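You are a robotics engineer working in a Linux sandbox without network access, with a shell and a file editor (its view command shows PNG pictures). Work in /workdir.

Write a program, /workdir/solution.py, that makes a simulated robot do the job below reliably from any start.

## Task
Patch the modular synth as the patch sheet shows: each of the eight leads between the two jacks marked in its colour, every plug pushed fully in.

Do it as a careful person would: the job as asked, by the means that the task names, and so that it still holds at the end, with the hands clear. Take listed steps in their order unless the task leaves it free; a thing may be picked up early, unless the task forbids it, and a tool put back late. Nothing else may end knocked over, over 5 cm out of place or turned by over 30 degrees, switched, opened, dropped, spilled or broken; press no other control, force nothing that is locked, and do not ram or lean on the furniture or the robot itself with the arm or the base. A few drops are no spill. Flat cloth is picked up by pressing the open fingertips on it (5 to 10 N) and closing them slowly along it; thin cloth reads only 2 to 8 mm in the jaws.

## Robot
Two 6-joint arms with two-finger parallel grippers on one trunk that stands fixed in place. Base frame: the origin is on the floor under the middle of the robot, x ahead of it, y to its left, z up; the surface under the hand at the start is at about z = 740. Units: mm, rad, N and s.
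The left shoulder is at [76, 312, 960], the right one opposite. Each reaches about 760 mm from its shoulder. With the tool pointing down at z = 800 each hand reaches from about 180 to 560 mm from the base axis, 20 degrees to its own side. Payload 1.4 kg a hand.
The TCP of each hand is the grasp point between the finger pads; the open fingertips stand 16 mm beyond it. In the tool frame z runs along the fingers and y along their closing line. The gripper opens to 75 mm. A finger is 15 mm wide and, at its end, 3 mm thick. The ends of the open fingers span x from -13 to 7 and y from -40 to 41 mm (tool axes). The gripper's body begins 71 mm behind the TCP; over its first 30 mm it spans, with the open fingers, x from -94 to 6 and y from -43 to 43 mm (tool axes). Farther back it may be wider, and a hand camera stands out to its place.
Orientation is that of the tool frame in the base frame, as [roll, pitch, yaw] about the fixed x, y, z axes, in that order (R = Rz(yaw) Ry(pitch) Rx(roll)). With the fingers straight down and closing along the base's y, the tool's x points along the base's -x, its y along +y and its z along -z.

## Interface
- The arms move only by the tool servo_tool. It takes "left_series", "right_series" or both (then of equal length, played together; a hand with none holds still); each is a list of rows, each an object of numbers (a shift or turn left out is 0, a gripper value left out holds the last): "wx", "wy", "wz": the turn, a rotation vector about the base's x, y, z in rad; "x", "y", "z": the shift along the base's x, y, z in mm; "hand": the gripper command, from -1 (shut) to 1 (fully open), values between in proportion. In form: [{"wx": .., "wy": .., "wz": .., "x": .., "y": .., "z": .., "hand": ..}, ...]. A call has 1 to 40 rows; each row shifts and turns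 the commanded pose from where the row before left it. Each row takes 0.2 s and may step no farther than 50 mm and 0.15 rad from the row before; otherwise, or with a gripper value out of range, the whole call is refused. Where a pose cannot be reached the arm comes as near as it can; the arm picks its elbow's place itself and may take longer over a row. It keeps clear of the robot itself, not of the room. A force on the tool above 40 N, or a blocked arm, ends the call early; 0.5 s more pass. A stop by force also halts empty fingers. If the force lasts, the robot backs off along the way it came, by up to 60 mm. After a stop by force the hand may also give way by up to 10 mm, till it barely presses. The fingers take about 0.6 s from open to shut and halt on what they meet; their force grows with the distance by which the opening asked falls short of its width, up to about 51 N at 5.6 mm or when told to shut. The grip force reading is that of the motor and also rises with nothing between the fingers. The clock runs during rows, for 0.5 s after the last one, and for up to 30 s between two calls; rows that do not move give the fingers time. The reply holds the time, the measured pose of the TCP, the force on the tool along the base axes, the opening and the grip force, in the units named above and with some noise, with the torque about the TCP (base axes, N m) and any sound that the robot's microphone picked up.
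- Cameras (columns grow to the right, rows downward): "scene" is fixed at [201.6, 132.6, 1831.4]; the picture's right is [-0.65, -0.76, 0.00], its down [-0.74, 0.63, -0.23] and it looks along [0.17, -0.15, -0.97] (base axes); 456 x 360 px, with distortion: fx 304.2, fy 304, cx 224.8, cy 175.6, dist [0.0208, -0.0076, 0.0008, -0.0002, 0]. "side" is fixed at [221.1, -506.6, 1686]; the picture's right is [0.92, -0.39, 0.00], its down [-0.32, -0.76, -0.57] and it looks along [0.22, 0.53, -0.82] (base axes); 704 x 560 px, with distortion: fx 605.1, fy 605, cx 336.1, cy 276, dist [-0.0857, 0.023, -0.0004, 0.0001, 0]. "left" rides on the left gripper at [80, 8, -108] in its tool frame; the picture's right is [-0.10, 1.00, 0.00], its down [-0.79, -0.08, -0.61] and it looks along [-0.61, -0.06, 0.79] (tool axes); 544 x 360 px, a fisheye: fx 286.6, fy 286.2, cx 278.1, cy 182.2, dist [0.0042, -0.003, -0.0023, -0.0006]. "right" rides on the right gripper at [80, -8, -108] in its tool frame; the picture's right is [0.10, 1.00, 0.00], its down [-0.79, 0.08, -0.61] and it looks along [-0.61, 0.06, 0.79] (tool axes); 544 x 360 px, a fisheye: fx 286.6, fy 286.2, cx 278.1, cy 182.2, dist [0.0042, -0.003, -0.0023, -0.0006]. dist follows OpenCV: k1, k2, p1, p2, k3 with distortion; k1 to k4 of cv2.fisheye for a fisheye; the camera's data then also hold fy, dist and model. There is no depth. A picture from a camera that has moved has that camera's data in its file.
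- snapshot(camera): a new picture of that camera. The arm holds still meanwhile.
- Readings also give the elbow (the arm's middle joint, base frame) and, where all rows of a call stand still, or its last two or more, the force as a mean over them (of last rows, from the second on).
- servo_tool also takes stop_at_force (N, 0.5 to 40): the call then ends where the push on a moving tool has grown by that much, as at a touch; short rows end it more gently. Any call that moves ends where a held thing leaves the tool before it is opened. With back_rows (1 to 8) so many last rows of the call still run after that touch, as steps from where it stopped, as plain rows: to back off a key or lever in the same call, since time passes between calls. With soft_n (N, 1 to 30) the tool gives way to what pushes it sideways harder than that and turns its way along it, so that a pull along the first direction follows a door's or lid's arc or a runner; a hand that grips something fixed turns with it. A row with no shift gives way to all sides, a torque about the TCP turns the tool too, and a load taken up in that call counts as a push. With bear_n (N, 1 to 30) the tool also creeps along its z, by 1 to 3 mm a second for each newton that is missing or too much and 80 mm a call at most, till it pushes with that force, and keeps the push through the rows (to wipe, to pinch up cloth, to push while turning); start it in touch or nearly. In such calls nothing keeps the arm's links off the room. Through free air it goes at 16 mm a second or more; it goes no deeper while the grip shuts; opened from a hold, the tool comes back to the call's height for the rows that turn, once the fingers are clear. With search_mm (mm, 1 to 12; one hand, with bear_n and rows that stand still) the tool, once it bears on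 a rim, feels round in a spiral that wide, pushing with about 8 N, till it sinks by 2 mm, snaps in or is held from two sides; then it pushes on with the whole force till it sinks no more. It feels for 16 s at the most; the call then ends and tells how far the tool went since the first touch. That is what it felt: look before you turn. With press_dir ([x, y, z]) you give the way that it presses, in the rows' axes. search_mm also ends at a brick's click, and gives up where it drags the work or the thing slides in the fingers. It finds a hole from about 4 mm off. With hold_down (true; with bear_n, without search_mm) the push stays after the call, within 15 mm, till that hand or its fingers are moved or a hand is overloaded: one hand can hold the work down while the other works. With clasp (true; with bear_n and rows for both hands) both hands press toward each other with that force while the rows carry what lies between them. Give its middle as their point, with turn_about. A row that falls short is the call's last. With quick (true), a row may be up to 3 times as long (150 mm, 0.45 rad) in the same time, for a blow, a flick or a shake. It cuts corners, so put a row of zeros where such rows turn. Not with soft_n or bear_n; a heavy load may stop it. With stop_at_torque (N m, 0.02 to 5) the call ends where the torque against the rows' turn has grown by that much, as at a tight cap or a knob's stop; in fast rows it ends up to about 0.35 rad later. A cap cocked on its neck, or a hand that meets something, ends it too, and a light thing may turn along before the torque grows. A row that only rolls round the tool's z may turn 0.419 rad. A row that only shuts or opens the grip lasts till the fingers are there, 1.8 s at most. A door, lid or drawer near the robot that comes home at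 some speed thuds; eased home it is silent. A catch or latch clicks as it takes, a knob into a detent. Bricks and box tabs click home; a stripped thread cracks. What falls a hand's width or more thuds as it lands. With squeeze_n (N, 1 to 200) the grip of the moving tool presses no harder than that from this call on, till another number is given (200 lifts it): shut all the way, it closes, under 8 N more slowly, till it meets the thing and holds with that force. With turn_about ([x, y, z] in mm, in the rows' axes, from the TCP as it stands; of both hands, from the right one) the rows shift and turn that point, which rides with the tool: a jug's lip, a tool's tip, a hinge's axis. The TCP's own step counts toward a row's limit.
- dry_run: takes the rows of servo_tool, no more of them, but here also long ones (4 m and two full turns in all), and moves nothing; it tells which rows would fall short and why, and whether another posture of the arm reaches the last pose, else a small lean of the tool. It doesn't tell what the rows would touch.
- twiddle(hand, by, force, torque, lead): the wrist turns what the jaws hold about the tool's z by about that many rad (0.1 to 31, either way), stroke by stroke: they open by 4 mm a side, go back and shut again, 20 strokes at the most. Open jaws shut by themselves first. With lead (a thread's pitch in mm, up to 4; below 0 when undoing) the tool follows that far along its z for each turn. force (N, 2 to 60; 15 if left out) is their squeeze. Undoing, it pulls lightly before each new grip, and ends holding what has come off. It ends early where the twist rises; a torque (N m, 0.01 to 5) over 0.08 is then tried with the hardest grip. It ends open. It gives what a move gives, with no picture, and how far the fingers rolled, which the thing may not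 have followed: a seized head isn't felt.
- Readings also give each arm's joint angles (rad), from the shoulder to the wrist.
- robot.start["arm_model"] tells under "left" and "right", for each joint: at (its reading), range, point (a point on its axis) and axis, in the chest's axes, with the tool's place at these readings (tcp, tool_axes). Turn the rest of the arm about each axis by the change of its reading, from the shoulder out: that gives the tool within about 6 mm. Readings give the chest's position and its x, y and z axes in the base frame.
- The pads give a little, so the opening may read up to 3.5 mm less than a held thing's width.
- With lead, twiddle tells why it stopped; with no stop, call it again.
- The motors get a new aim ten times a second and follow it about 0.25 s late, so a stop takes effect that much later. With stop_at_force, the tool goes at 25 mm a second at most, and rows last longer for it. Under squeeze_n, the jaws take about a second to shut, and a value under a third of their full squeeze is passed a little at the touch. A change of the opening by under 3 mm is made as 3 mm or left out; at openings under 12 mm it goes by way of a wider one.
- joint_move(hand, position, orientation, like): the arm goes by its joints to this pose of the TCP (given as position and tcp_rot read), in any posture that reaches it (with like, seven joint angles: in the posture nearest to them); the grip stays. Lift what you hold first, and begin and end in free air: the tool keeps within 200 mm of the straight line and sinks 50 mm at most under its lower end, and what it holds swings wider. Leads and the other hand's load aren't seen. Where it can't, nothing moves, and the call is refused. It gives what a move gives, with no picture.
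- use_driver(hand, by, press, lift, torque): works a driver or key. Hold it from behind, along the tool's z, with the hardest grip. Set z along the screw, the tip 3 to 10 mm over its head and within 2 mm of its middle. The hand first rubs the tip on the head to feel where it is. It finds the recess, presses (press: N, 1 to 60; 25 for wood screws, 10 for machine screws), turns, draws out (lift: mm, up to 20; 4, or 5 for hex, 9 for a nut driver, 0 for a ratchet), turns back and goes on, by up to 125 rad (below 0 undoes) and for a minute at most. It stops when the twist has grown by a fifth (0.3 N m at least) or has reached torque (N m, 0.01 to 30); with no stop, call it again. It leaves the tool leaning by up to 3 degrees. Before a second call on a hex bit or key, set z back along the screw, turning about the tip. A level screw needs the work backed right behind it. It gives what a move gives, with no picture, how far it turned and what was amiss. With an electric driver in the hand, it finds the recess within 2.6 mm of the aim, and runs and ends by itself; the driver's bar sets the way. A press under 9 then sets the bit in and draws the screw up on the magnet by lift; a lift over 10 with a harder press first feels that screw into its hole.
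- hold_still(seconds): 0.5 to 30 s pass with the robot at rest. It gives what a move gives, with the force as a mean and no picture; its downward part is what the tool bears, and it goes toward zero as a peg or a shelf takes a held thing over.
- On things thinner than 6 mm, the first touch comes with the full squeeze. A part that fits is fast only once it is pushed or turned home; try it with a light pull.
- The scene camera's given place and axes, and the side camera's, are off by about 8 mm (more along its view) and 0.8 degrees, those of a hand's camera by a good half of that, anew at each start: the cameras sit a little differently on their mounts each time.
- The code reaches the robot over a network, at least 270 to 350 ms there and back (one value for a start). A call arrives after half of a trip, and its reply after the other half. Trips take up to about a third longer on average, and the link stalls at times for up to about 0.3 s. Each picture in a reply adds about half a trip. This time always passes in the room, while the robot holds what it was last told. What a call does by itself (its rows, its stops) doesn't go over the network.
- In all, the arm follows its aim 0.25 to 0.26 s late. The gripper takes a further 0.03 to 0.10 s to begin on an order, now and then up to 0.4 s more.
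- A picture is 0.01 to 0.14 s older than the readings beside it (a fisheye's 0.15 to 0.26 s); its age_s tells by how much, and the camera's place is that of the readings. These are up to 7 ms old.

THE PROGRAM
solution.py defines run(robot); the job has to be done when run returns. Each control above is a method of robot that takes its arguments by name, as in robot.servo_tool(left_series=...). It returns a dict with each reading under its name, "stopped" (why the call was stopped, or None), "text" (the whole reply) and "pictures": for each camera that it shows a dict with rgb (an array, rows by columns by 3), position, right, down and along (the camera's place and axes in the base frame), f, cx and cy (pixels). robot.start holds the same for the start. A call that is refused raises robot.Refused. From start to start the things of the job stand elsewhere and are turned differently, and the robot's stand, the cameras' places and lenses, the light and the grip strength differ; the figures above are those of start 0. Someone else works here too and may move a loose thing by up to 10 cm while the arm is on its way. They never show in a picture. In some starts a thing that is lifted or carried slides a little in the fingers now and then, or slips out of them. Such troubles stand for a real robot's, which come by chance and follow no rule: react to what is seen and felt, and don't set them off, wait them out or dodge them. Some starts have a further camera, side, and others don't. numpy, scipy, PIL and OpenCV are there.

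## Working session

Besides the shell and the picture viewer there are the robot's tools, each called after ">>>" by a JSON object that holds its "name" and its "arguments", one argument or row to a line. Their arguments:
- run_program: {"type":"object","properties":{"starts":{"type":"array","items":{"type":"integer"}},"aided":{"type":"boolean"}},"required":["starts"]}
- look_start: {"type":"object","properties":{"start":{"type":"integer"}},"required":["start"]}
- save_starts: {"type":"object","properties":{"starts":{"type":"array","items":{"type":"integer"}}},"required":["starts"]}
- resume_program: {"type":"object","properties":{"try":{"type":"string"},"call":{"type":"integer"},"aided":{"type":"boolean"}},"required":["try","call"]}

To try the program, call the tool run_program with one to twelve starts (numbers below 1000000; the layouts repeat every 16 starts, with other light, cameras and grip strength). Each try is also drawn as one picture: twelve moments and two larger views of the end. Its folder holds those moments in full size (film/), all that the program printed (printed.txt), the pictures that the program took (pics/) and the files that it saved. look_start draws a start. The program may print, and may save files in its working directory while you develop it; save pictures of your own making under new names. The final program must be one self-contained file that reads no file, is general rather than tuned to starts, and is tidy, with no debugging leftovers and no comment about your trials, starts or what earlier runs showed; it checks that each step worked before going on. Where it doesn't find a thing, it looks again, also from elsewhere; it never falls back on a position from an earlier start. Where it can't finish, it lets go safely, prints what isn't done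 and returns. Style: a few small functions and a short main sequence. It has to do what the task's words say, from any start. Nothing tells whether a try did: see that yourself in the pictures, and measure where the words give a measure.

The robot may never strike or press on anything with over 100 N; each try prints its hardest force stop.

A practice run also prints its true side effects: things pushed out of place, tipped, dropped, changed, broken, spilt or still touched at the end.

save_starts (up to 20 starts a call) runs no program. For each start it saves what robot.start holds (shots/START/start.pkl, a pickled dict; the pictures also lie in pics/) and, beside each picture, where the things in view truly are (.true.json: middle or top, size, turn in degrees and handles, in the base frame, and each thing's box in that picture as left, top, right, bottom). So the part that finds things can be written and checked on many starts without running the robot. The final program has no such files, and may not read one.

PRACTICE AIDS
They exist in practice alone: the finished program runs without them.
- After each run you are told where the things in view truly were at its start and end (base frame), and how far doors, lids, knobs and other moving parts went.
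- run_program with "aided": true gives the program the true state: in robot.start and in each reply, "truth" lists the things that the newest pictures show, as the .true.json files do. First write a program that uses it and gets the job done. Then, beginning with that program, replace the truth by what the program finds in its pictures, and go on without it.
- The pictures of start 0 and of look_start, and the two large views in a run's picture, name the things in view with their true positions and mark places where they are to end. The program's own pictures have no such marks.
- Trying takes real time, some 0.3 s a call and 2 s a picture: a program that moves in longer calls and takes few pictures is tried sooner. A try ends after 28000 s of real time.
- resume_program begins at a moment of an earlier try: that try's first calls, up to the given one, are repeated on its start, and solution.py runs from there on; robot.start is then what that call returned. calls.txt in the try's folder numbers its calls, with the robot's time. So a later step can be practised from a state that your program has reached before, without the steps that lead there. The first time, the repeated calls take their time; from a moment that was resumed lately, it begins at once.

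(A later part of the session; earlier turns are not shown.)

```bash
cd /workdir; cat src/e_arm.py src/f_survey.py
```

```text
# ---------------------------------------------------------------- moving an arm

STIFFNESS = np.array([280, 280, 350, 11.5, 11.5, 11.5]) * 1000.0
SLIT = 6.0  # an opening that hides little from the camera and cannot pinch a cord


class Setback(Exception):
    """A step didn't work and has to be tried anew."""


def tried(step, *args):
    """Runs a step and tells whether it went through."""
    try:
        step(*args)
    except Setback as setback:
        say('SETBACK', step.__name__, [a for a in args if isinstance(a, str)], setback)
        print(f'Setback: {setback}.')  # FINAL
        return False
    return True


def as_rows(steps):
    return [dict(zip(('x', 'y', 'z', 'wx', 'wy', 'wz'), map(float, step))) for step in steps]


def finger_points(opening):
    """Points on the fingers: ten at each height, five of them on each finger, from the ends up to the heels."""
    z = np.array([16, 10, 4, -3, -11, -20, -29, -37, -43, -47, -50.0])
    back = np.interp(-z, [-16, 0, 20, 29, 37, 44, 50], [-4.5, -20, -40, -50, -61, -76, -95])
    thick = np.interp(-z, [-16, 0, 20, 40, 50], [3, 6, 12, 21, 25])
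    return np.array([(x, s * (opening / 2 + y), zi) for zi, b, t in zip(z, back, thick) for s in (1, -1)
                     for x, y in ((7, 0), (7, t), (b / 2, 0.85 * t), (b, 0), (b, 0.7 * t))])


def hand_points(opening):
    """Points on the fingers, the gripper's body, its motor and the camera."""
    body = grid(np.linspace(8, -95, 7), np.linspace(-45, 45, 5), [-66, -88])
    motor, camera = grid([-16, -55, -95], [-28, 28], [-110, -141]), grid([62, 98], [-26, 26], [-92, -128])
    return np.r_[finger_points(opening), np.c_[body, motor, camera].T]


def carried(p, R, X):
    """Where points given in tool axes are, for each tool pose."""
    return p[..., None, :] + X @ np.swapaxes(R, -1, -2)


class Arm:
    """An arm and its camera. Its poses are the readings, corrected by what the camera last saw of the panel."""

    def __init__(self, robot, hand):
        self.robot, self.hand, self.reading = robot, hand, robot.start
        self.offset, self.usual_offset, self.sights = np.zeros(6), np.zeros(6), []
        self.mount, self.white = nominal_mount(hand), np.zeros(2)
        self.parked = inverse(hand, np.array([260, 460 * SIDE[hand], 977]), DOWN)[0]
        self.command, self.force = None, np.zeros(3)
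        self.snapped = self.popped = False
        self.tip = self.axis = self.doubt = self.width = None

    def read(self, name):
        return np.array(self.reading[f'{self.hand}_{name}'])

    def joints(self):
        R = Rotation.from_euler('xyz', self.read('tcp_rot')).as_matrix()
        return inverse(self.hand, self.read('position'), R)[0] + self.offset

    def pose(self):
        return forward(self.hand, self.joints())[:2]

    def radial(self, point):
        return np.arctan2(point[..., 1] - 300 * SIDE[self.hand], point[..., 0] - 60)

    def slant(self):
        return np.arctan2(self.axis[0], self.axis[2])

    def tip_place(self):
        p, R = self.pose()
        return p + R @ self.tip

    def holds_plug(self):
        return 7 < self.read('opening') < 10

    def outline(self, q):
        """Balls that fill the hand and the forearm: middles and radii."""
        p, R, links = forward(self.hand, q)
        hand = carried(p, R, hand_points(10)[::6])
        forearm = np.linspace(links[..., 1, :], links[..., 2, :], 4, axis=-2)
        return np.concatenate([hand, forearm, links[..., 3:, :]], -2), np.repeat([12, 50], [hand.shape[-2], 5])

    def steps(self, path):
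        p, R, _ = forward(self.hand, path)
        return np.c_[np.diff(p, axis=0), rotvec(R[1:] @ R[:-1].transpose(0, 2, 1))]

    def send(self, rows):
        try:
            self.reading = self.robot.servo_tool(**{self.hand + '_series': rows})
        except self.robot.Refused:
            raise Setback('a move was refused')
        self.snapped |= 'snap' in str(self.reading.get('heard'))
        self.popped |= 'pop' in str(self.reading.get('heard'))
        if self.reading['stopped']:
            self.command = None
            raise Setback('a move was stopped')

    def follow(self, goals, step=35.0, opening=None, still=0):
        """Moves through these joint angles."""
        self.offset = self.offset + (self.usual_offset - self.offset) * min(1, norm(goals[-1] - self.joints()) ** 2)
        path = [self.joints()]
        for goal in goals:
            steps = self.steps(np.linspace(path[-1], goal, 21) - self.offset)
            count = np.ceil(20 * max(norm(steps[:, :3]).max() / step, norm(steps[:, 3:]).max() / 0.13, 0.01))
            path += list(np.linspace(path[-1], goal, int(count) + 1)[1:])
        self.command, self.force = None, np.zeros(3)
        rows = as_rows(self.steps(np.array(path + [path[-1]] * still) - self.offset))
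        if opening is not None:
            rows[0]['hand'] = opening / 37.5 - 1
        for i in range(0, len(rows), 40):
            self.send(rows[i:i + 40])

    def solve(self, p, R):
        q, margin = inverse(self.hand, p, R)
        if margin < 0:
            raise Setback('a pose is out of reach')
        return q

    def move(self, p, R, **options):
        self.follow([self.solve(p, R)], **options)

    def shift(self, by, **options):
        """Moves by this much, or by as large a part of it as is within reach."""
        p, R = self.pose()
        q, margin = inverse(self.hand, p + np.outer([1, 0.75, 0.5, 0.25, 0], by), R)
        self.follow([q[np.argmax(margin > 0)]], **options)

    def grip(self, opening):
        self.width = 0 if opening == 0 else None
        self.send([{'hand': opening / 37.5 - 1}])
        if opening == 0:
            self.width = self.read('opening')

    def nudge(self, shift, push=(0, 0, 0), spin=0.0):
        """Shifts the command, and leads the soft joints so that the held tip pushes that much more."""
        J = jacobian(self.hand, self.joints(), self.tip_place())
        if self.command is None:
            self.command = self.joints() - self.offset
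        goal = self.command + np.linalg.solve(J, np.r_[shift, 0, 0, spin]) + J[:3].T @ push / STIFFNESS
        steps = self.steps(np.linspace(self.command, goal, 3))
        self.command, self.force = goal, self.force + push
        self.send(as_rows(steps) + [{'x': 0}])

    def relax(self):
        """Takes back what the nudges have led the joints by."""
        for rows in (5, 2, 1):
            if self.command is not None:
                last, self.command = self.command, self.joints() - self.offset
                self.send(as_rows(self.steps(np.linspace(last, self.command, rows + 1))))
        self.command, self.force = None, np.zeros(3)

    def eye(self, picture, opening):
        """A view in tool axes."""
        view = View(picture, *self.mount)
        view.clear, view.white = gripper_mask(view, opening), self.white
        return view

    def picture(self):
        """A new view, placed by the arm's pose."""
        view = self.eye(self.robot.snapshot(camera=self.hand)['pictures'][self.hand], float(self.read('opening')))
        p, R = self.pose()
        view.t, view.R, view.joints = p + R @ view.t, R @ view.R, self.joints() - self.offset
        return view

    def tool_of(self, view):
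        R = view.R @ self.mount[1].T
        return view.t - R @ self.mount[0], R

    def trust(self, view):
        p, R = self.tool_of(view)
        self.offset = inverse(self.hand, p, R)[0] - view.joints
        if view.met > 120 and self.command is None and all(norm(view.joints - s[0]) > 0.15 for s in self.sights):
            self.sights.append((view.joints, p, R))


# ---------------------------------------------------------------- the bench and the room it leaves

TRUNK_FRONT = 110.0


def box_distance(X, low, high):
    beyond = np.maximum(np.subtract(low, X), X - high)
    return norm(np.maximum(beyond, 0)) + np.minimum(beyond.max(-1), 0)


class Bench:
    """What is known of the synth, the sheet and the leads."""

    def __init__(self, robot):
        self.arms = {hand: Arm(robot, hand) for hand in SIDE}
        self.synth = self.sheet = self.span = self.edge = None
        self.patch, self.seen = {}, {}
        self.plugged, self.seated = set(), set()

    def place(self, X):
        return self.synth[0] + np.asarray(X) @ self.synth[1].T

    def local(self, X):
        return (X - self.synth[0]) @ self.synth[1]

    def jack(self, jack):
        return self.place(jack_place(jack))

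    def open_jacks(self, colour):
        return [jack for jack in self.patch[colour] if jack not in self.plugged]

    def filled_jacks(self, colour):
        return [jack for jack in self.patch[colour] if jack in self.plugged]

    def inset(self, X):
        """How far points lie behind the table's front edge."""
        return X[..., 0] - np.interp(X[..., 1], *self.edge)

    def before_synth(self, y, distance):
        """The point on the table that lies so far before the synth's front wall, at that y of the synth's."""
        return self.place([-65 - distance, y, TABLE - PANEL])

    def room(self, X):
        """Distance to the synth with its knobs and plugs, and to the sheet."""
        Y = self.local(X)
        room = np.minimum(box_distance(Y, [-66, -176, -99], [66, 176, 1]),
                          box_distance(Y, [26, -160, 0], [43, 160, 17]))
        near = room < 90
        for jack in self.plugged:
            foot = jack_place(jack)
            room[near] = np.minimum(room[near], box_distance(Y[near], foot, foot + 28 * UP) - 5)
        if self.sheet:
            Y = (X - self.sheet[0]) @ self.sheet[1]
            room = np.minimum(room, box_distance(Y, [-195, -220, -200], [125, 220, 10]))
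        return room

    def clearance(self, arm, p, R, opening, touch=0.0):
        """For tool poses: joint angles, room to the joints' limits, and the hand's distance from everything.

        The fingers may touch the table, and their ends may come nearer to the synth than the rest by touch."""
        q, margin = inverse(arm.hand, p, R)
        points = hand_points(opening)
        X, links = carried(p, R, points), forward(arm.hand, q)[2][..., 1:, :]
        gaps = [self.room(X) + touch * (points[:, 2] > -12), X[..., points[:, 2] < -60, 2] - TABLE,
                X[..., 0] - TRUNK_FRONT, np.minimum(self.room(links), links[..., 2] - TABLE) - 45]
        return q, margin, np.concatenate(gaps, -1).min(-1)

    def look(self, arm, shift=7.0):
        """A view from the arm; where it shows enough of the panel, that corrects the arm's pose."""
        view = arm.picture()
        if shift and register(view, self.synth, shift, 0.02):
            arm.trust(view)
        return view


def raised(arm, q, height):
    """Joint angles that bring the hand's lowest point up to a height, drawing back where the reach ends."""
    p, R, _ = forward(arm.hand, q)
    rise = max(0, height - carried(p, R, hand_points(20))[:, 2].min())
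    back, part = grid(np.arange(0, 150, 10), [1, 0.75, 0.5, 0.25, 0])
    qs, margin = inverse(arm.hand, p + np.outer(part * rise, UP) - np.outer(back, heading(arm.radial(p))), R)
    return qs[np.argmin(back + 2 * rise * (1 - part) + 1e4 * (margin < 0.03))] if margin.max() >= 0.03 else q


def park(arm):
    if norm(arm.joints() - arm.parked) > 0.25:
        arm.follow([raised(arm, arm.joints(), 930), arm.parked])


def travel(bench, arm, goal, **options):
    """Goes up, across and down to the goal, the other arm out of the way."""
    park(bench.arms[OTHER[arm.hand]])
    arm.follow([raised(arm, arm.joints(), 910), raised(arm, goal, 910), goal], **options)


def around(point, x, y, z=0):
    return point + np.stack(grid([-x, 0, x], [-y, 0, y], np.unique([-z, z])), 1)


def viewpoint(bench, arm, targets, offset, beside=None):
    """Joint angles that put the camera at about that offset from the targets, with them and the panel in sight."""
    eye, middle = arm.eye(arm.robot.start['pictures'][arm.hand], SLIT), targets.mean(0)
    free = np.minimum(cv2.distanceTransform(eye.clear.astype(np.uint8), cv2.DIST_L2, 3) / 30, 1)
    marks = bench.place(np.stack(grid([-55, -28, 20], np.arange(-150, 151, 30), [0]), 1))

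    def poses(x):
        R = leaning(arm.radial(middle) + x[..., 3], 0.45 + x[..., 4])
        return middle + offset + norm(offset) * x[..., :3] - R @ arm.mount[0], R

    def score(x):
        p, R = poses(x)
        q, margin, gap = bench.clearance(arm, p, R, 10)
        if beside is not None:
            balls, radii = arm.outline(q)
            gap = np.minimum(gap, (norm(balls[:, :, None] - beside[0]) - radii[:, None] - beside[1]).min((1, 2)))
        seen, panel = (sample(free, eye.project((X - p[:, None]) @ R)) for X in (targets, marks))
        return (6 * seen.mean(1) + 2 * np.minimum((panel > 0.2).mean(1), 0.7) - 8 * norm(x[:, :3]) ** 2
                - 0.2 * x[:, 3] ** 2 - 30 * np.maximum(0.12 - margin, 0)
                - 0.2 * np.maximum(40 - gap, 0) - 0.05 * np.maximum(830 - p[:, 2], 0))

    return arm.solve(*poses(maximise(score, [0.15, 0.15, 0.15, 0.5, 0.4], 8, 200)[0]))

# ---------------------------------------------------------------- getting to know the bench

def calibrate_camera(bench, arm):
    """Fits the camera's mount from pictures of the open fingers over the table."""
    pictures = [arm.robot.start['pictures'][arm.hand]]
    for y in (330, 250, 170):
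        travel(bench, arm, arm.solve(np.array([380, SIDE[arm.hand] * y, 930]), leaning(0, 0.14)), opening=75)
        pictures.append(arm.robot.snapshot(camera=arm.hand)['pictures'][arm.hand])
        mount = fit_mount(arm.hand, pictures)
        if mount:
            arm.mount = mount
            return


def sight_synth(bench, arm):
    """A view with the whole panel in it, and the panel's frame as that view has it."""
    s = SIDE[arm.hand]
    for x, y, lean in ((470, 100, 0.38), (450, 0, 0.45), (450, 200, 0.38), (420, 100, 0.2)):
        travel(bench, arm, arm.solve(np.array([x, s * y, 930]), leaning(-0.35 * s, lean)), opening=SLIT)
        view = arm.picture()
        frame = locate_panel(view, np.arange(410, 700, 7.0), PANEL)
        if frame and view.met > 170:
            return view, frame
    raise Setback('the synth was not found')


def panel_white(view, frame):
    X, tone = panel_regions()
    uv = view.project(frame[0] + X[(tone > 0) & (np.abs(X[:, 1] + MODULE / 2) > MODULE / 2)] @ frame[1].T)
    return np.median(chroma(sample(view.rgb, uv[sample(view.clear, uv) > 0.99])), 0)


def levelled(frame):
    return np.r_[frame[0][:2], PANEL], about(2, rotvec(frame[1])[2])


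def calibrate_arms(bench):
    """Corrects the synth's place and the joints' readings, so that they agree best with all views of the panel."""
    def misses(x):
        D, parts = about(2, x[2]), [x[3:] / 0.035]
        for arm, offset in zip(bench.arms.values(), x[3:].reshape(2, 6)):
            q, seen_p, seen_R = map(np.array, zip(*arm.sights))
            p, R, _ = forward(arm.hand, q + offset)
            parts += [(seen_p @ D.T + [*x[:2], 0] - p) / 1.5, rotvec(D @ seen_R @ R.transpose(0, 2, 1)) / 0.008]
        return np.concatenate(parts, axis=None)

    x = least_squares(misses, np.zeros(15), loss='soft_l1', x_scale='jac').x
    D, shift = about(2, x[2]), np.r_[x[:2], 0]
    say('calibrate', D @ bench.synth[0] + shift - bench.synth[0], np.degrees(x[2]), np.degrees(x[3:]).round(1), [len(a.sights) for a in bench.arms.values()])
    bench.synth = D @ bench.synth[0] + shift, D @ bench.synth[1]
    for arm, offset in zip(bench.arms.values(), x[3:].reshape(2, 6)):
        arm.sights = [(q, D @ p + shift, D @ R) for q, p, R in arm.sights]
        arm.offset = arm.usual_offset = offset


def find_synth(bench):
    for arm in bench.arms.values():
        calibrate_camera(bench, arm)
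        outer = arm.picture()
        inner, frame = sight_synth(bench, arm)
        arm.white, bench.synth = panel_white(inner, frame), bench.synth or levelled(frame)
        for view in (outer, inner):
            if register(view, frame, 8, 0.02):
                view.t, view.R = bench.place((view.t - frame[0]) @ frame[1]), bench.synth[1] @ frame[1].T @ view.R
                arm.trust(view)
        if not arm.sights:
            raise Setback('the synth was not seen clearly')
    calibrate_arms(bench)


def check_synth(bench):
    """Notices if the synth has been moved."""
    arm = bench.arms['left' if bench.synth[0][1] > 0 else 'right']
    travel(bench, arm, viewpoint(bench, arm, around(bench.synth[0], 60, 160), np.array([-170, 0, 200])), opening=SLIT)
    view = arm.picture()
    frame = locate_panel(view, np.arange(410, 700, 7.0), PANEL)
    say('check synth', view.met, frame and frame[0] - bench.synth[0])
    if frame and (norm(frame[0] - bench.synth[0]) > 9 or norm(rotvec(frame[1] @ bench.synth[1].T)) > 0.04):
        bench.synth = levelled(frame)


def read_patch(bench):
    """Reads the sheet from one place after another until two readings agree."""
    readings = []
    for aside, distance in ((60, 300), (0, 270), (120, 330), (-40, 300), (60, 380), (150, 270)) * 2:
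        for arm in list(bench.arms.values())[::-1 if bench.synth[0][1] < 0 else 1]:
            middle = bench.sheet[0] if bench.sheet else bench.synth[0] + [250, 0, 115]
            offset = np.array([-distance, aside * SIDE[arm.hand], 85])
            travel(bench, arm, viewpoint(bench, arm, around(middle - 15 * UP, 0, 190, 45), offset), opening=SLIT)
            view = arm.picture()
            frame = locate_panel(view, np.arange(660, 960, 10.0), 907, SHEET_SLOPE, SHEET_SCALE)
            patch = frame and read_sheet(view, frame)
            say('sheet', view.met, bool(patch))
            if patch:
                bench.sheet = frame
                if patch in readings:
                    bench.patch = patch
                    return
                readings.append(patch)
                break
    raise Setback('the patch sheet could not be read')


# ---------------------------------------------------------------- finding a lead

def free_space(bench, colour):
    """A test for the places where a loose part of that lead can be."""
    def allowed(X):
        tied = [norm(X - bench.jack(jack)) < 270 for jack in bench.filled_jacks(colour)]
        return np.all([X[:, 0] > 270, X[:, 0] < 800, np.abs(X[:, 1]) < 650, bench.room(X) > 0, *tied], axis=0)
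    return allowed


def look_at(bench, point, span, offset):
    arm = bench.arms['left' if point[1] + offset[1] > 0 else 'right']
    travel(bench, arm, viewpoint(bench, arm, around(point, span, span), offset), opening=SLIT, still=1)
    return bench.look(arm)


def front_edge(bench, view, y):
    """The x of the table's front edge near this y: where its colour ends, or else the view of it."""
    xs = np.arange(430, 220, -5.0)
    X = np.stack(grid(xs, y + np.arange(-90, 91, 10), [TABLE]), 1).reshape(len(xs), -1, 3)
    uv = view.project(X)
    seen = (sample(view.clear, uv) > 0.99) & (bench.room(X) > 15)
    tones = np.log(sample(view.rgb, uv) + 20)
    rows = np.flatnonzero(seen.sum(1) > 4)
    tones = median_filter(np.reshape([np.median(tones[row, seen[row]], 0) for row in rows], (-1, 3)), (7, 1))
    ends = rows[:-2][norm(tones[2:] - tones[:-2]) > 0.25]
    return xs[np.r_[ends, rows[-1:], 0][0]] - 5


def survey_leads(bench):
    """Notes roughly where each loose lead lies, and how far the table reaches."""
    best, edge = {}, []
    for s in (1, -1):
        for x, aside in ((400, 110), (400, 300), (540, 290), (660, 290)):
            y = bench.synth[0][1] + s * aside
            view = look_at(bench, np.array([x, y, TABLE]), 100, np.array([-130, 0, 290]))
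            if x == 400:
                edge.append((y, front_edge(bench, view, y)))
            for colour in [colour for colour in COLOURS if not bench.filled_jacks(colour)]:
                plugs = find_plugs([(view, colour_map(bench, view, colour))], free_space(bench, colour))
                if sum(plug.score - 0.45 for plug in plugs) > best.get(colour, 0):
                    best[colour] = sum(plug.score - 0.45 for plug in plugs)
                    bench.seen[colour] = np.mean([plug.middle for plug in plugs], axis=0)
    if bench.edge is None:
        ys = [place[1] for place in (*bench.seen.values(), bench.place([0, 170, 0]), bench.place([0, -170, 0]))]
        bench.span, bench.edge = (min(ys), max(ys)), np.array(sorted(edge)).T
    say('survey', {c: (bench.seen[c][:2].round().tolist(), round(float(v), 2)) for c, v in best.items()}, bench.edge[1])


def lying_plugs(bench, colour, place):
    view = look_at(bench, place, 70, np.array([-90, 0, 245]))
    return find_plugs([(view, colour_map(bench, view, colour))], free_space(bench, colour))


def measured_plugs(bench, colour, place):
    """The plugs near a place, however they are tilted, from the best pair of views that both show the panel."""
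    sights, found = [], []
    for offset in ((-120, 110, 190), (-120, -110, 190), (-10, 140, 200), (-10, -140, 200)):
        view = look_at(bench, place + 15 * UP, 60, np.array(offset) + RNG.normal(0, 12, 3))
        if view.met:
            sight = view, colour_map(bench, view, colour)
            found += [find_plugs([sight, other], free_space(bench, colour)) for other in sights if norm(other[0].t - view.t) > 90]
            sights.append(sight)
        found = sorted(filter(None, found), key=lambda plugs: -plugs[0].score)
        say('met', view.met, [round(float(plugs[0].score), 2) for plugs in found])
        if found and found[0][0].score > 0.68:
            break
    return found[0] if found else []


def searches(bench, colour, flat):
    """The ways and places in which to look for a lead's loose plugs, one after the other."""
    if bench.filled_jacks(colour):
        yield measured_plugs, bench.seen[colour]
        for aside, distance in ((0, 10), (110, 40), (-110, 40), (0, -75), (0, -170)):
            yield measured_plugs, bench.before_synth(jack_place(bench.filled_jacks(colour)[0])[1] + aside, distance)
        return
    if colour in bench.seen:
        for method in (lying_plugs, measured_plugs)[::1 if flat else -1]:
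            yield method, bench.seen[colour]
    survey_leads(bench)
    if colour in bench.seen:
        yield lying_plugs, bench.seen[colour]


def find_lead(bench, colour, flat):
    """The loose plugs of a lead: the first that are seen clearly, or else the likeliest."""
    best = []
    for method, place in searches(bench, colour, flat):
        plugs = method(bench, colour, place)[:len(bench.open_jacks(colour))]
        say('found', colour, [(q.middle.round(), round(np.degrees(np.arctan2(q.axis[1], q.axis[0]))), round(np.degrees(np.arcsin(-q.axis[2]))), round(q.score, 2).item()) for q in plugs], truth(colour))
        if plugs and (not best or plugs[0].score > best[0].score):
            best = plugs
        if best and best[0].score > 0.58:
            break
    if not best:
        raise Setback('the lead was not found')
    bench.seen[colour] = best[0].middle
    return [plug for plug in best if plug.score > best[0].score - 0.2]
```

```bash
cd /workdir; cat src/g_take.py
```

```text
# ---------------------------------------------------------------- taking a plug

GRIP_POINT = np.array([-2, 0, 11.7])
TIP_REACH = 26.5
NARROW, WIDE = 16.0, 44.0
Grasp = namedtuple('Grasp', 'cost p R way opening')


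def tilted(plug, slope):
    """The plug with its rear end lifted or lowered to a slope."""
    ahead = unit(plug.axis * [1, 1, 0])
    axis = np.cos(slope) * ahead - np.sin(slope) * UP
    return Plug(plug.middle + 19 * (plug.axis - axis), axis, plug.score)


def best_hold(bench, arm, plug, holds, most_slant=180):
    """The best pose for the fingers around a plug, or None.

    Each hold has its own cost, the slant of the fingers to the plug, their twist, distance from the tip and opening."""
    index, roll = grid(np.arange(len(holds)), np.radians(np.arange(-180, 180, 5)))
    cost, slant, twist, reach, opening = np.array(holds, float)[index].T
    slant, axis = np.radians(slant)[:, None], about(2, np.radians(twist)) @ plug.axis
    level = unit(np.cross(axis, UP) + [1e-6, 0, 0])
    way = np.cos(roll)[:, None] * np.cross(axis, level) + np.sin(roll)[:, None] * level
    x, z = np.sin(slant) * axis - np.cos(slant) * way, np.cos(slant) * axis + np.sin(slant) * way
    R, way = np.stack([x, np.cross(z, x), z], -1), np.sign(slant) * way
    sunk = max(0, TABLE + 4.5 - plug.middle[2])
    corner = np.clip((slant % np.pi - 1.5) / 0.7, 0, 1) * [6, 0, 0.8]
    p = plug.middle + sunk * UP + (MIDDLE - reach)[:, None] * axis - (R @ (GRIP_POINT + corner)[..., None])[..., 0]
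    before = p - 40 * way + 10 * UP
    margin = np.minimum(inverse(arm.hand, p, R)[1], inverse(arm.hand, before, R)[1])
    margin[np.arctan2(x @ plug.axis, z @ plug.axis) > np.radians(most_slant)] = 0
    gap, dig = np.full(len(p), -np.inf), np.zeros(len(p))
    for width in np.unique(opening):
        i = np.flatnonzero((opening == width) & (margin > 0.05) & (way[:, 2] < 0.2))
        dig[i] = TABLE - carried(p[i], R[i], finger_points(width))[..., 2].min(1)
        i = i[dig[i] < 3]
        gap[i] = np.minimum(bench.clearance(arm, p[i], R[i], width, 5)[2], bench.clearance(arm, before[i], R[i], WIDE)[2])
    cost += np.maximum(dig, 0) + np.maximum(14 - gap, 0) / 4 + 4 * np.maximum(0.25 - margin, 0) + 0.7 * (1 + way[:, 2])
    i = np.argmin(cost + 1e3 * (gap < 4))
    return Grasp(cost[i], p[i] - sunk * UP, R[i], way[i], opening[i]) if gap[i] >= 4 else None


def loose_grasp(bench, arm, plug):
    """The best way to take a plug just for moving it, or None."""
    return best_hold(bench, arm, plug, [
        (abs(slant - 85) / 30 + flip / 90 + abs(twist) / 8 + (MIDDLE - reach) / 3,
         slant - flip, twist, reach, 22 + twist ** 2 / 130)
        for slant in (58, 72, 90, 108, 122, 133) for flip in (0, 180)
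        for twist in (0, -22, 22, -40, 40, -54, 54, -66, 66) for reach in (MIDDLE, 20)])


def plugging_grasp(bench, arm, plug, twists=(0, -20, 20, -36, 36)):
    """The best way to take a plug so that it can be plugged in, or None.

    A plug that its cord lifts only a little is pressed flat by the hand's heel, so it is taken as a lying one."""
    rise, grasp = -plug.axis[2], None
    if rise < 0.45:
        grasp = best_hold(bench, arm, tilted(plug, 0), [
            (abs(slant - 52) / 5 + abs(twist) / 9, slant, twist, TIP_REACH - 8 * rise, NARROW + abs(twist) / 2)
            for slant in (46, 49, 52, 55, 57.5, 60) for twist in twists], 61)
    if rise > 0.25 and not grasp:
        grasp = best_hold(bench, arm, plug, [
            (abs(slant - 45) / 7 + (TIP_REACH - reach) / 3 + abs(twist) / 9 + (opening == NARROW),
             slant, twist, reach, opening + abs(twist) / 4)
            for slant in (41, 45, 49, 53, 56.5) for reach in (TIP_REACH, 23.5)
            for twist in twists for opening in (28, NARROW)[:1 if twist else 2]], 57)
    return grasp


def look_closer(bench, arm, colour, plug, shift):
    view = bench.look(arm, 0)
    found = refine_plug([(view, colour_map(bench, view, colour))], plug.middle, plug.axis, shift, 0.03 * shift)
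    say('closer', found.middle - plug.middle, np.degrees(np.arccos(min(1, found.axis @ plug.axis))), found.score)
    if found.score < 0.32:
        raise Setback('the plug is no longer there')
    return laid_flat(found, view)._replace(middle=found.middle) if plug.axis[2] == 0 else found


def descend(arm, goal, R, way, beyond):
    """Goes along the way in short steps, to so far beyond the goal or until the hand is held up."""
    most, stalls = min(11 - arm.read('force') @ way, 15), 0
    for _ in range(10):
        left = (goal - arm.pose()[0]) @ way
        arm.move(goal + (3.5 - left) * way, R)
        now = (goal - arm.pose()[0]) @ way
        stalls = stalls + 1 if left - now < 1.5 else 0
        say('down', now, (arm.pose()[0] - goal) @ R[:, 1], arm.read('force'), arm.read('moment') @ R[:, 1])
        if now < 1.5 - beyond or stalls > np.clip(now // 2.5, 0, 2) or -arm.read('force') @ way > most:
            return


def approach(bench, arm, colour, plug, plan):
    """Brings the open fingers close to a plug; gives the plug as last seen and the grasp for it."""
    grasp = plan(bench, arm, plug)
    travel(bench, arm, arm.solve(grasp.p - 55 * grasp.way + 10 * UP, grasp.R), opening=SLIT, still=1)
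    bench.look(arm)
    arm.move(grasp.p - 38 * grasp.way + 5 * UP, grasp.R, opening=max(WIDE, grasp.opening), step=10, still=2)
    near = look_closer(bench, arm, colour, plug, 5.0)
    again = plan(bench, arm, near)
    if again and norm(rotvec(again.R @ grasp.R.T)) < 0.5:
        plug, grasp = near, again
    elif near.axis @ plug.axis < 0.98:
        raise Setback('the plug lies otherwise than it seemed')
    arm.move(grasp.p + near.middle - plug.middle - 18 * grasp.way, grasp.R, step=10, opening=max(32, grasp.opening), still=1)
    near = look_closer(bench, arm, colour, near, 1.5)
    return near, grasp._replace(p=grasp.p + near.middle - plug.middle)


def take(bench, arm, colour, plug, plan):
    """Grips a plug and notes how it sits in the fingers."""
    plug, grasp = approach(bench, arm, colour, plug, plan)
    lying = carried(grasp.p, grasp.R, finger_points(0))[:, 2].min() < TABLE + 5
    arm.move(grasp.p - (9 if lying else 6) * grasp.way, grasp.R, opening=grasp.opening, step=5, still=1)
    descend(arm, grasp.p, grasp.R, grasp.way, 12 if lying else 3.5)
    if lying and arm.read('moment') @ grasp.R[:, 1] < -0.7:
        steeper = grasp.R @ about(1, -0.08)
        say('steeper')
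        descend(arm, grasp.p + (grasp.R - steeper) @ GRIP_POINT, steeper, grasp.way, 12)
    bench.look(arm, 0)  # DEV
    p, R = arm.pose()
    short = (grasp.p - p) @ grasp.way
    arm.doubt = 0.07 + abs(plug.axis[2]) / 2 if lying else 0.11
    plug = tilted(plug, 0) if lying else plug
    arm.axis = about(1, 0 if lying else 0.07) @ unit((plug.axis @ R) * [1, 0, 1])
    arm.tip = ((plug.middle - lying * (short - 3) * grasp.way - p) @ R) * [1, 0, 1] + MIDDLE * arm.axis
    arm.grip(0)
    say('opening', arm.read('opening'), 'tip', arm.tip, 'slant', np.degrees(arm.slant()), 'cost', grasp.cost, 'way', grasp.way, 'short', short, grasp.opening, 'twist', np.degrees(np.arcsin(plug.axis @ R[:, 1])))
    if not arm.holds_plug():
        raise Setback('the plug was missed')
    arm.shift(25 * UP - 15 * grasp.way, step=12)
    if short > 4.5 and not lying and plan is plugging_grasp:
        raise Setback('the grip is too shallow')


def let_go(arm):
    arm.grip(30)
    arm.shift(-30 * arm.pose()[1][:, 2], step=12)
    arm.follow([raised(arm, arm.joints(), 860)], step=20)


# ---------------------------------------------------------------- carrying a lead

HANGING = 1130.0


def carry(arm, goals, step=25.0):
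    arm.follow(goals, step=step)
    if arm.read('opening') < arm.width - 1.5:
        raise Setback('the lead did not stay in the fingers')


def hanging_over(arm, point, height):
    """Joint angles from which the loose end of a held lead hangs above a point, or as near as can be."""
    lean, back = grid(np.radians([45, 35, 25, 55, 15]), np.arange(0, 200, 10))
    azimuth = arm.radial(point)
    p = np.r_[point[:2], height] - np.outer(np.sign(arm.axis[0]) * 50 + back, heading(azimuth))
    q, margin = inverse(arm.hand, p, leaning(azimuth, lean))
    return q[np.argmin(back + 30 * np.abs(lean - lean[0]) + 1e4 * (margin < 0.05))]


def swing_over(bench, arm, colour, landing):
    """Lifts a whole lead clear of the others, and lowers its free end onto a point."""
    start = bench.seen[colour]
    corner = np.array([landing[0], start[1], TABLE])
    carry(arm, [raised(arm, arm.joints(), 900), hanging_over(arm, start, HANGING)])
    bench.seen[colour] = landing
    carry(arm, [hanging_over(arm, corner, HANGING), hanging_over(arm, landing, HANGING), hanging_over(arm, landing, 900)])


def open_spots(bench, colour, taker):
    """Places and headings for a plug of a loose lead, with room for the cord behind it, each with its cost."""
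    others = [place for other, place in bench.seen.items() if other != colour and not bench.filled_jacks(other)]
    for inset, y, side in zip(*grid([65, 100, 135], np.arange(*bench.span, 45), [1, -1])):
        point = np.array([np.interp(y, *bench.edge) + inset, y, TABLE])
        azimuth = side * np.pi / 2 + np.clip(taker.radial(point), -0.35, 0.35)
        lead = point - np.outer([0, 70, 140, 200], heading(azimuth))
        spare = min(bench.inset(lead).min() - 60, bench.room(lead).min() - 30,
                    lead[-1, 1] + 90 - bench.span[0], bench.span[1] + 90 - lead[-1, 1])
        if spare > 0:
            yield max(40 - spare, 0) / 20 + sum(2 for place in others if norm(place - lead).min() < 70), point, azimuth


def tethered_spots(bench, colour):
    """Places and headings for a plug whose lead is in a jack: along the synth's front, each with its cost."""
    jack = bench.filled_jacks(colour)[0]
    for aside, distance, swing in zip(*grid([-130, -100, -65, 65, 100, 130], [55, 75, 95], [1.3, 1.6, 1.9])):
        point = bench.before_synth(jack_place(jack)[1] + aside, distance)
        if bench.inset(point) > 30:
            cost = norm(point - bench.seen[colour]) / 50 + abs(abs(aside) - 115) / 20 + 3 * abs(swing - 1.45)
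            taut = max(norm((point - bench.jack(jack))[:2]) - 160, 0) / 6
            yield cost + taut, point, rotvec(bench.synth[1])[2] + swing * np.sign(aside)


def handy_places(bench, colour):
    """Ways for a lead's loose plug to lie so that an arm can take it and plug it in, each with its cost."""
    for taker, costs in reachable_jacks(bench, colour).items():
        spots = tethered_spots(bench, colour) if bench.filled_jacks(colour) else open_spots(bench, colour, taker)
        for cost, point, azimuth in spots:
            plugs = [Plug(point + 4.5 * UP, heading(azimuth + error), 1) for error in (0, -0.3, 0.3)]
            grasps = [plugging_grasp(bench, taker, plug, [0]) for plug in plugs]
            if any(grasps):
                yield cost + sum(grasp.cost if grasp else 8 for grasp in grasps) / 2 + min(costs.values()), plugs[0]


def lay_down(bench, arm, colour):
    """Sets the held plug on the table where it is easy to take."""
    hold = [(0, np.degrees(arm.slant()), 0, (arm.tip - GRIP_POINT) @ arm.axis, 30)]
    choices = [(cost + 0.4 * grasp.cost + 4 * slope + RNG.random(), plug, grasp)
               for cost, plug in handy_places(bench, colour) for slope in (0, 0.2, 0.45)
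               for grasp in [best_hold(bench, arm, tilted(plug, slope), hold)] if grasp]
    if not choices:
        raise Setback('there is no place to lay the plug')
    _, plug, grasp = min(choices, key=lambda choice: choice[0])
    say('lay', plug.middle, np.degrees(np.arctan2(plug.axis[1], plug.axis[0])), np.degrees(np.arcsin(-(grasp.R @ arm.axis)[2])), _)
    if not bench.filled_jacks(colour):
        swing_over(bench, arm, colour, plug.middle - 190 * plug.axis)
    bench.seen[colour] = plug.middle
    set_down(arm, grasp, 8)


def set_down(arm, grasp, beyond):
    above = arm.solve(grasp.p - 40 * grasp.way + 10 * UP, grasp.R)
    carry(arm, [raised(arm, arm.joints(), 865), raised(arm, above, 860), above], 20)
    arm.move(grasp.p + 14 * UP, grasp.R, step=8, still=1)
    descend(arm, grasp.p, grasp.R, -UP, beyond)
    let_go(arm)


def cord_parts(bench, colour, plug):
    """Short straight parts of a loose lead's cord, away from its plugs; each is given like a plug."""
    view = look_at(bench, plug.middle - 130 * plug.axis, 70, np.array([-110, 0, 260]))
    X = view.at_height(np.argwhere(colour_map(bench, view, colour) > 0.15)[:, ::-1], TABLE + 2)
    X = X[free_space(bench, colour)(X) & (np.abs(norm(X - plug.middle) - 150) < 60)]
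    for point in RNG.permutation(X)[:120]:
        near = X[norm(X - point) < 10]
        spread, axes = np.linalg.svd(near - near.mean(0), full_matrices=False)[1:]
        if len(near) > 15 and spread[0] > 2.5 * spread[1]:
            yield Plug(near.mean(0) + 2.5 * UP, axes[0], 1)


def take_cord(bench, colour, plug):
    """Grips a loose lead near the middle of its cord; gives the arm."""
    holds = [(abs(slant - 108) / 30 + abs(twist) / 10, slant - flip, twist, MIDDLE, 28)
             for slant in (90, 108, 122, 133) for flip in (0, 180) for twist in (0, -20, 20)]
    arm = bench.arms['left' if plug.middle[1] - 150 * plug.axis[1] > 0 else 'right']
    choices = [(grasp.cost - norm(part.middle - plug.middle) / 25, grasp)
               for part in cord_parts(bench, colour, plug) for grasp in [best_hold(bench, arm, part, holds)] if grasp]
    if not choices:
        raise Setback('no part of the lead can be reached')
    grasp = min(choices, key=lambda choice: choice[0])[1]
    say('cord', len(choices), grasp.cost, grasp.p, grasp.R[:, 2], grasp.R[:, 1])
    travel(bench, arm, arm.solve(grasp.p + 45 * UP, grasp.R), opening=grasp.opening, still=1)
    bench.look(arm)
    arm.move(grasp.p + 9 * UP, grasp.R, step=10, still=1)
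    descend(arm, grasp.p, grasp.R, -UP, 12)
    arm.grip(0)
    arm.follow([raised(arm, arm.joints(), TABLE + 80)], step=15, still=1)
    view, arm.axis = bench.look(arm, 0), UP
    beside = carried(*arm.pose(), np.stack(grid([0], np.arange(-12, 12), np.arange(5, 30)), 1))
    say('cord opening', arm.read('opening'), (sample(colour_map(bench, view, colour), view.project(beside)) > 0.05).sum())
    if sample(colour_map(bench, view, colour), view.project(beside)).max() < 0.05:
        raise Setback('the cord was missed')
    return arm


def fetch_by_cord(bench, colour, plug):
    """Lifts a lead whose plugs are out of reach by its cord, and lays it down where they are easy to take."""
    arm = take_cord(bench, colour, plug)
    holds = [(0, slant, 0, MIDDLE, 30) for slant in (108, -72)]
    choices = [(cost + 0.4 * grasp.cost + RNG.random(), plug, grasp) for cost, plug in handy_places(bench, colour)
               for bend in [Plug(plug.middle - 170 * plug.axis, np.cross(plug.axis, UP), 1)]
               for grasp in [best_hold(bench, arm, bend, holds)] if grasp]
    if not choices:
        raise Setback('there is no place to lay the lead')
    _, plug, grasp = min(choices, key=lambda choice: choice[0])
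    say('lay', plug.middle, np.degrees(np.arctan2(plug.axis[1], plug.axis[0])), _)
    swing_over(bench, arm, colour, plug.middle)
    set_down(arm, grasp, 0)
```

```bash
cd /workdir; cat src/h_plug_in.py src/y_main.py
```

```text
# ---------------------------------------------------------------- plugging in

LEAN = np.radians(54)
FLEX = 2.4  # what the wrist gives under one more nudge, unknown to the readings
PECKS = (((0.5, 0), (2, 0), (-1, 0)), ((0.5, 0), (0.5, 1.2), (0.5, -1.2), (2.2, 0), (-1.2, 0)))


def plan_insertion(bench, arm, jack, tip, slant):
    """The cost and the tool axes of the best way to hold a plug over a jack, or None."""
    hole = bench.jack(jack)
    square = np.arctan2(bench.synth[1][1, 0], bench.synth[1][0, 0])
    azimuth, tilt = grid(square + np.radians(np.arange(-65, 66, 5)), np.radians([6, 4, 2, 0, -2, -4]))
    R = leaning(azimuth, slant - tilt)
    _, margin, gap = bench.clearance(arm, hole - 11 * UP - R @ tip, R, 9)
    margin = np.minimum(margin, inverse(arm.hand, hole + 30 * UP - R @ tip, R)[1])
    outward = np.abs(jack_place(jack)[1] + 100 * np.sin(azimuth - square))
    cost = (np.abs(azimuth - square) + 1.5 * np.abs(azimuth - arm.radial(hole)) + 200 * tilt ** 2
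            + 12 * np.maximum(slant - tilt - LEAN, 0) + np.maximum(2.5 - gap, 0) / 2
            + 6 * np.maximum(0.25 - margin, 0) + np.maximum(outward - 125, 0) / 20)
    cost[(margin < 0.04) | (gap < -4) | (outward > 190) | (slant - tilt > LEAN + 0.08)] = np.inf
    return (cost.min(), R[cost.argmin()]) if np.isfinite(cost.min()) else None


def tip_at(slant, reach):
    return GRIP_POINT + reach * np.array([np.sin(slant), 0, np.cos(slant)])


def reachable_jacks(bench, colour):
    """For each arm that reaches an open jack of a lead, the cost of each such jack; the back row comes first."""
    reachable = {}
    for arm in bench.arms.values():
        for jack in bench.open_jacks(colour):
            plan = plan_insertion(bench, arm, jack, tip_at(0.92, TIP_REACH), 0.92)
            if plan:
                reachable.setdefault(arm, {})[jack] = plan[0] - 2 * (jack[0] == (colour != 'black'))
    return reachable


def holding_axes(bench, arm, jack):
    plan = plan_insertion(bench, arm, jack, arm.tip, arm.slant())
    if not plan:
        raise Setback('the plug cannot be brought to the jack as it is held')
    R = plan[1]
    say('plan', jack, arm.hand, 'az', np.degrees(np.arctan2(R[1, 2], R[0, 2])), 'lean', np.degrees(np.arccos(-R[2, 2])), 'cost', plan[0])
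    return R


def watch_lowering(bench, arm, hole, R, swing, rise):
    """Lowers the held plug toward a jack; gives the views of its own camera and those from the side."""
    other = bench.arms[OTHER[arm.hand]]
    way = [arm.solve(hole + height * UP + aside * R[:, 1] - R @ arm.tip, R) for height, aside in ((42, 6), (29, -6), (16, 0))]
    balls, radii = arm.outline(np.array([arm.joints(), way[0], way[-1]]))
    offset = 220 * (np.sin(rise) * UP - np.cos(rise) * heading(np.arctan2(R[1, 2], R[0, 2]) + swing * SIDE[arm.hand]))
    goal = viewpoint(bench, other, around(hole + 26 * UP, 12, 12, 20), offset, (balls.reshape(-1, 3), np.tile(radii, 3)))
    other.follow([raised(other, other.joints(), 900), raised(other, goal, 900), goal], opening=SLIT, still=2)
    own, side = [], [bench.look(other)]
    for goal in way:
        carry(arm, [goal] * 2, 15)
        own.append(bench.look(arm))
        side.append(bench.look(other, 3 if side[-1].met else 7))
    park(other)
    return own, side


def measure_grip(bench, arm, jack, R, round_):
    """Finds with both cameras how the plug sits in the fingers; tells whether they showed it clearly."""
    hole = bench.jack(jack)
    carry(arm, [arm.solve(hole + 52 * UP - 45 * unit(R[:, 2] * [1, 1, 0]) - R @ arm.tip, R)], 20)
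    own, side = watch_lowering(bench, arm, hole, R, *((1.3, 0.42), (1.05, 0.6), (1.5, 0.65))[round_])
    say('held', [v.met for v in own], [v.met for v in side], norm(side[-1].t - hole))
    rec('grip', tip0=arm.tip, axis0=arm.axis, hole=hole, colour=arm.colour, hand=arm.hand)
    if not own[-1].met or not side[-1].met:
        return False
    poses = [arm.tool_of(view) for view in own]
    fits = [(contrast, *held_plug(side, poses, tip, arm.axis, unit(tip - arm.mount[0]), arm.doubt))
            for tip, contrast in held_tips(own, arm.mount, arm.tip, arm.axis)]
    contrast, tip, axis, clarity = max(fits, key=lambda fit: fit[0] + fit[3], default=(0, None, None, 0))
    if clarity: say('side', (tip - arm.tip) @ arm.axis, contrast, len(fits), (tip - arm.tip) @ np.cross(arm.axis, [0, 1, 0]), np.degrees(np.arctan2(axis[0], axis[2]) - arm.slant()), clarity, truth(arm.colour))  # DEV
    if clarity < (0.25, 0.2, 0.12)[round_]:
        return False
    arm.tip, arm.axis = tip, axis
    return True


def hover(bench, arm, aim, R):
    """Brings the held tip to just above a point."""
    for height in (5, 2.5, 2, 2):
        arm.move(aim + height * UP - R @ arm.tip, R, step=6, still=1)
        if not bench.look(arm, 4).met and not bench.look(arm).met:
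            raise Setback('the panel is not to be seen')
        miss = arm.tip_place() - aim
        say('hover', miss)
        if height < 5 and norm(miss[:2]) < 0.9 and 0.5 < miss[2] < 3.5:
            return


def press(bench, arm, hole, most, deepest=np.inf):
    """Pushes the held plug down, harder each time, till it snaps in or that force or depth is reached."""
    most = min(most, 4300 / abs(jacobian(arm.hand, arm.joints(), hole)[2, 3]))
    depth, sunk, flex, felt, spin = hole[2] - arm.tip_place()[2], 0, 0, np.zeros(3), 0.08
    while not arm.snapped and depth < deepest and max(felt[2], -0.65 * arm.force[2]) < (most if depth > 2.6 else 9):
        spin = -spin
        if not tried(arm.nudge, -sunk * UP, 0.3 * felt * [1, 1, 0] - 4.5 * UP, spin * (depth > 2.6)) or arm.snapped:
            break
        flex = 0 if bench.look(arm, 4).met else flex + FLEX
        sunk = hole[2] - arm.tip_place()[2] - flex - depth
        depth, sunk = depth + sunk, max(sunk, 0) * (flex == 0)
        felt = arm.read('force') * (1 if depth > 2.6 else UP)
        say('push', flex == 0, arm.tip_place() - hole + flex * UP, 'cmd', arm.force, 'felt', arm.read('force'), [t for t in truth(arm.colour) if norm(t[0] - hole) < 30])
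    tried(arm.relax)
    return depth


def find_hole(bench, arm, hole, R, pecks):
    """Sets the tip on the jack and pushes; where it doesn't sink in, tries a little to one side. Gives the depth."""
    for ahead, aside in pecks:
        aim = hole + ahead * unit(R[:, 2] * [1, 1, 0]) + aside * R[:, 1]
        hover(bench, arm, aim, R)
        arm.nudge((aim - arm.tip_place()) * [0.7, 0.7, 1])
        depth = press(bench, arm, hole, 14, 6.5)
        if depth > 3.1 or arm.snapped:
            return depth
        arm.shift((depth + 5) * UP, step=4)
    return 0


def set_in_jack(bench, arm, jack):
    """Puts the pin of the held plug so far into a jack that the plug stands there by itself; gives the depth."""
    arm.snapped, pecks = False, list(PECKS)
    carry(arm, [raised(arm, arm.joints(), 850)], 20)
    for round_ in range(3):
        if pecks and measure_grip(bench, arm, jack, holding_axes(bench, arm, jack), round_):
            depth = find_hole(bench, arm, bench.jack(jack), holding_axes(bench, arm, jack), pecks.pop(0))
            if depth or arm.snapped:
                return depth
        arm.shift(25 * UP, step=10)
    raise Setback('the hole was not found')


def upright_hold(bench, arm, jack):
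    """The most upright hold on a plug in a jack, where the wrist is strongest: cost, tool axes and slant."""
    for slant in np.radians([20, 26, 32, 38, 44, 50]):
        plan = plan_insertion(bench, arm, jack, tip_at(slant, TIP_REACH + 1.5) + [3, 0, -2], slant)
        if plan:
            return plan[0] + 10 * slant, plan[1], slant
    return np.inf, None, None


def regrip(bench, arm, goal, R):
    p, now = arm.pose()
    way = turn(np.outer([0.25, 0.5, 0.75, 1], rotvec(R @ now.T))) @ now
    arm.follow([arm.solve(*pose) for pose in zip(np.linspace(p, goal + 3 * UP, 5)[1:], way)], step=8, still=1)
    for _ in range(4):
        bench.look(arm)
        say('regrip', arm.pose()[0] - goal)
        if norm(arm.pose()[0] - goal) < 2:
            break
        arm.move(goal, R, step=4, still=1)
    arm.grip(0)


def comes_out(bench, arm):
    """Lifts the held plug a little, and tells whether it followed."""
    height = arm.tip_place()[2]
    arm.shift(20 * UP, step=4)
    return bench.look(arm).met and arm.tip_place()[2] > height + 12


def press_home(bench, arm, jack, depth):
    """With the open fingers beside a plug that is partly in: takes it anew and presses till it snaps."""
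    hole = bench.jack(jack)
    _, R, slant = upright_hold(bench, arm, jack)
    if R is None:
        raise Setback('the plug cannot be pressed from here')
    say('upright', np.degrees(slant))
    arm.axis, arm.tip = about(1, slant) @ UP, tip_at(slant, TIP_REACH + 1.5) + [3, 0, -2]
    for most in (26, 30, 32):
        arm.grip(20)
        regrip(bench, arm, hole - min(depth, 9) * UP - R @ arm.tip, R)
        if arm.read('opening') < 6.5:
            break
        depth = press(bench, arm, hole, most)
        if arm.snapped:
            return
    if arm.read('opening') < 6.5 or (arm.holds_plug() and comes_out(bench, arm)):
        bench.plugged.discard(jack)
    raise Setback('the plug did not snap in')


def seat(bench, arm, jack, depth):
    """Presses a plug home that stands in its jack, and draws the hand back."""
    if not arm.snapped:
        arm.grip(20)
        press_home(bench, arm, jack, depth)
    bench.seated.add(jack)
    arm.grip(NARROW)
    arm.shift(-45 * arm.pose()[1][:, 2], step=12)


def return_to(bench, jack):
    """Brings open fingers back to a plug that stands in its jack; gives the arm."""
    arm = min(bench.arms.values(), key=lambda arm: upright_hold(bench, arm, jack)[0])
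    _, R, slant = upright_hold(bench, arm, jack)
    if R is None:
        raise Setback('the jack is out of reach')
    arm.snapped, goal = False, bench.jack(jack) - R @ tip_at(slant, TIP_REACH)
    travel(bench, arm, arm.solve(goal - 60 * R[:, 2], R), opening=20, still=1)
    bench.look(arm)
    arm.move(goal - 25 * R[:, 2], R, step=8, still=1)
    bench.look(arm)
    return arm


# ---------------------------------------------------------------- the job

STEPS, ROUNDS = 9, 3


def best_grasp(bench, plugs, arms, plan):
    """The best choice of arm and plug, given a cost for each arm; None if there is none."""
    choices = [(grasp.cost + cost - 8 * plug.score + RNG.random(), arm, plug) for arm, cost in arms.items()
               for plug in plugs for grasp in [plan(bench, arm, plug)] if grasp]
    return min(choices, key=lambda choice: choice[0])[1:] if choices else None


def move_lead(bench, colour, plugs, setbacks):
    """Lays a plug that no arm can take for plugging where one can."""
    choice = best_grasp(bench, plugs, dict.fromkeys(bench.arms.values(), 0), loose_grasp)
    if len(bench.open_jacks(colour)) == 2 and (not choice or setbacks % 3 == 2):
        return fetch_by_cord(bench, colour, plugs[0])
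    if not choice:
        raise Setback('no plug can be reached')
    say('relocate', colour, choice[0].hand)
    take(bench, choice[0], colour, choice[1], loose_grasp)
    lay_down(bench, choice[0], colour)


def plug_one_end(bench, colour, setbacks):
    plugs = find_lead(bench, colour, setbacks % 2 == 0)
    jacks = reachable_jacks(bench, colour)
    choice = best_grasp(bench, plugs, {arm: min(costs.values()) for arm, costs in jacks.items()}, plugging_grasp)
    if not choice:
        return move_lead(bench, colour, plugs, setbacks)
    arm, plug = choice
    arm.colour = colour  # DEV
    jack = min(jacks[arm], key=jacks[arm].get)
    say('take', colour, arm.hand, jack, (bench.local(plug.middle) - jack_place((bench.filled_jacks(colour) or [jack])[0]) * [0, 1, 0] + [65, 0, 0])[:2].round())
    take(bench, arm, colour, plug, plugging_grasp)
    if len(bench.open_jacks(colour)) == 2:
        swing_over(bench, arm, colour, bench.before_synth(jack_place(jack)[1], 75))
    depth = set_in_jack(bench, arm, jack)
    bench.plugged.add(jack)
    seat(bench, arm, jack, depth)
    say('DONE', colour, jack, arm.snapped)


def put_away(bench, arm, colour):
    """Lays down a held plug; whatever else may hang in the fingers is brought low over the table."""
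    if arm.holds_plug():
        arm.shift(30 * UP, step=6)
    if not (arm.holds_plug() and tried(lay_down, bench, arm, colour)) and arm.pose()[0][2] > 840:
        spot = bench.before_synth(np.clip(bench.local(arm.pose()[0])[1], -170, 170), 85)
        arm.follow([raised(arm, arm.joints(), 880), hanging_over(arm, spot, 900), hanging_over(arm, spot, 800)])


def free_hand(bench, arm, colour):
    """Empties a hand after a setback, and draws it back."""
    at_jack = any(norm(arm.pose()[0] - bench.jack(jack)) < 40 for jack in bench.plugged - bench.seated)
    if arm.width is not None and not at_jack:
        tried(put_away, bench, arm, colour)
    if arm.width is not None or arm.pose()[0][2] < 850:
        tried(let_go, arm)


def next_step(bench, colour, setbacks):
    calibrate_arms(bench)
    for jack in bench.patch[colour]:
        if jack in bench.plugged - bench.seated:
            return seat(bench, return_to(bench, jack), jack, 7)
    plug_one_end(bench, colour, setbacks)


def patch_lead(bench, colour):
    setbacks = 0
    for _ in range(STEPS):
        if colour not in unpatched(bench):
            return
        if not tried(next_step, bench, colour, setbacks):
            setbacks += 1
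            for arm in bench.arms.values():
                free_hand(bench, arm, colour)
            if setbacks % 2 == 0:
                tried(check_synth, bench)


def check_plugs(bench):
    """Looks at the panel from four places for plugs that no longer sit on their nuts."""
    best = {}
    for y, aside in ((90, 70), (70, -50), (-70, 50), (-90, -70)):
        view = look_at(bench, bench.place([-25, y, 0]), 50, np.array([-120, aside, 125]))
        for colour in COLOURS:
            strength = colour_strength(view, colour)
            for jack in bench.filled_jacks(colour):
                foot = bench.jack(jack) + 2 * UP + 4.5 * unit((view.t - bench.jack(jack)) * [1, 1, 0])
                if view.met and norm(foot - view.t) < 250 and sample(view.clear, view.project(foot)) > 0.99:
                    best[jack] = max(best.get(jack, 0), sample(strength, view.project(foot)))
    say('seated', {j: round(float(v), 2) for j, v in sorted(best.items())})
    if any(arm.popped for arm in bench.arms.values()):
        bench.seated -= {jack for jack in best if best[jack] < 0.3}


def unpatched(bench):
    return [colour for colour in COLOURS if not bench.seated.issuperset(bench.patch.get(colour, [None]))]


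def patch_all(bench):
    """Works from left to right, so that no lead has to pass under another."""
    for _ in range(ROUNDS):
        for colour in sorted(COLOURS, key=lambda colour: bench.patch[colour][1][1]):
            patch_lead(bench, colour)
        tried(check_plugs, bench)
        if not unpatched(bench):
            return


def run(robot):
    bench = Bench(robot)
    if all(any(tried(step, bench) for _ in range(2)) for step in (find_synth, read_patch, survey_leads)):
        patch_all(bench)
    for arm in bench.arms.values():
        tried(park, arm)
    print('Not patched: ' + ', '.join(unpatched(bench)) if unpatched(bench) else 'All leads are patched.')
```

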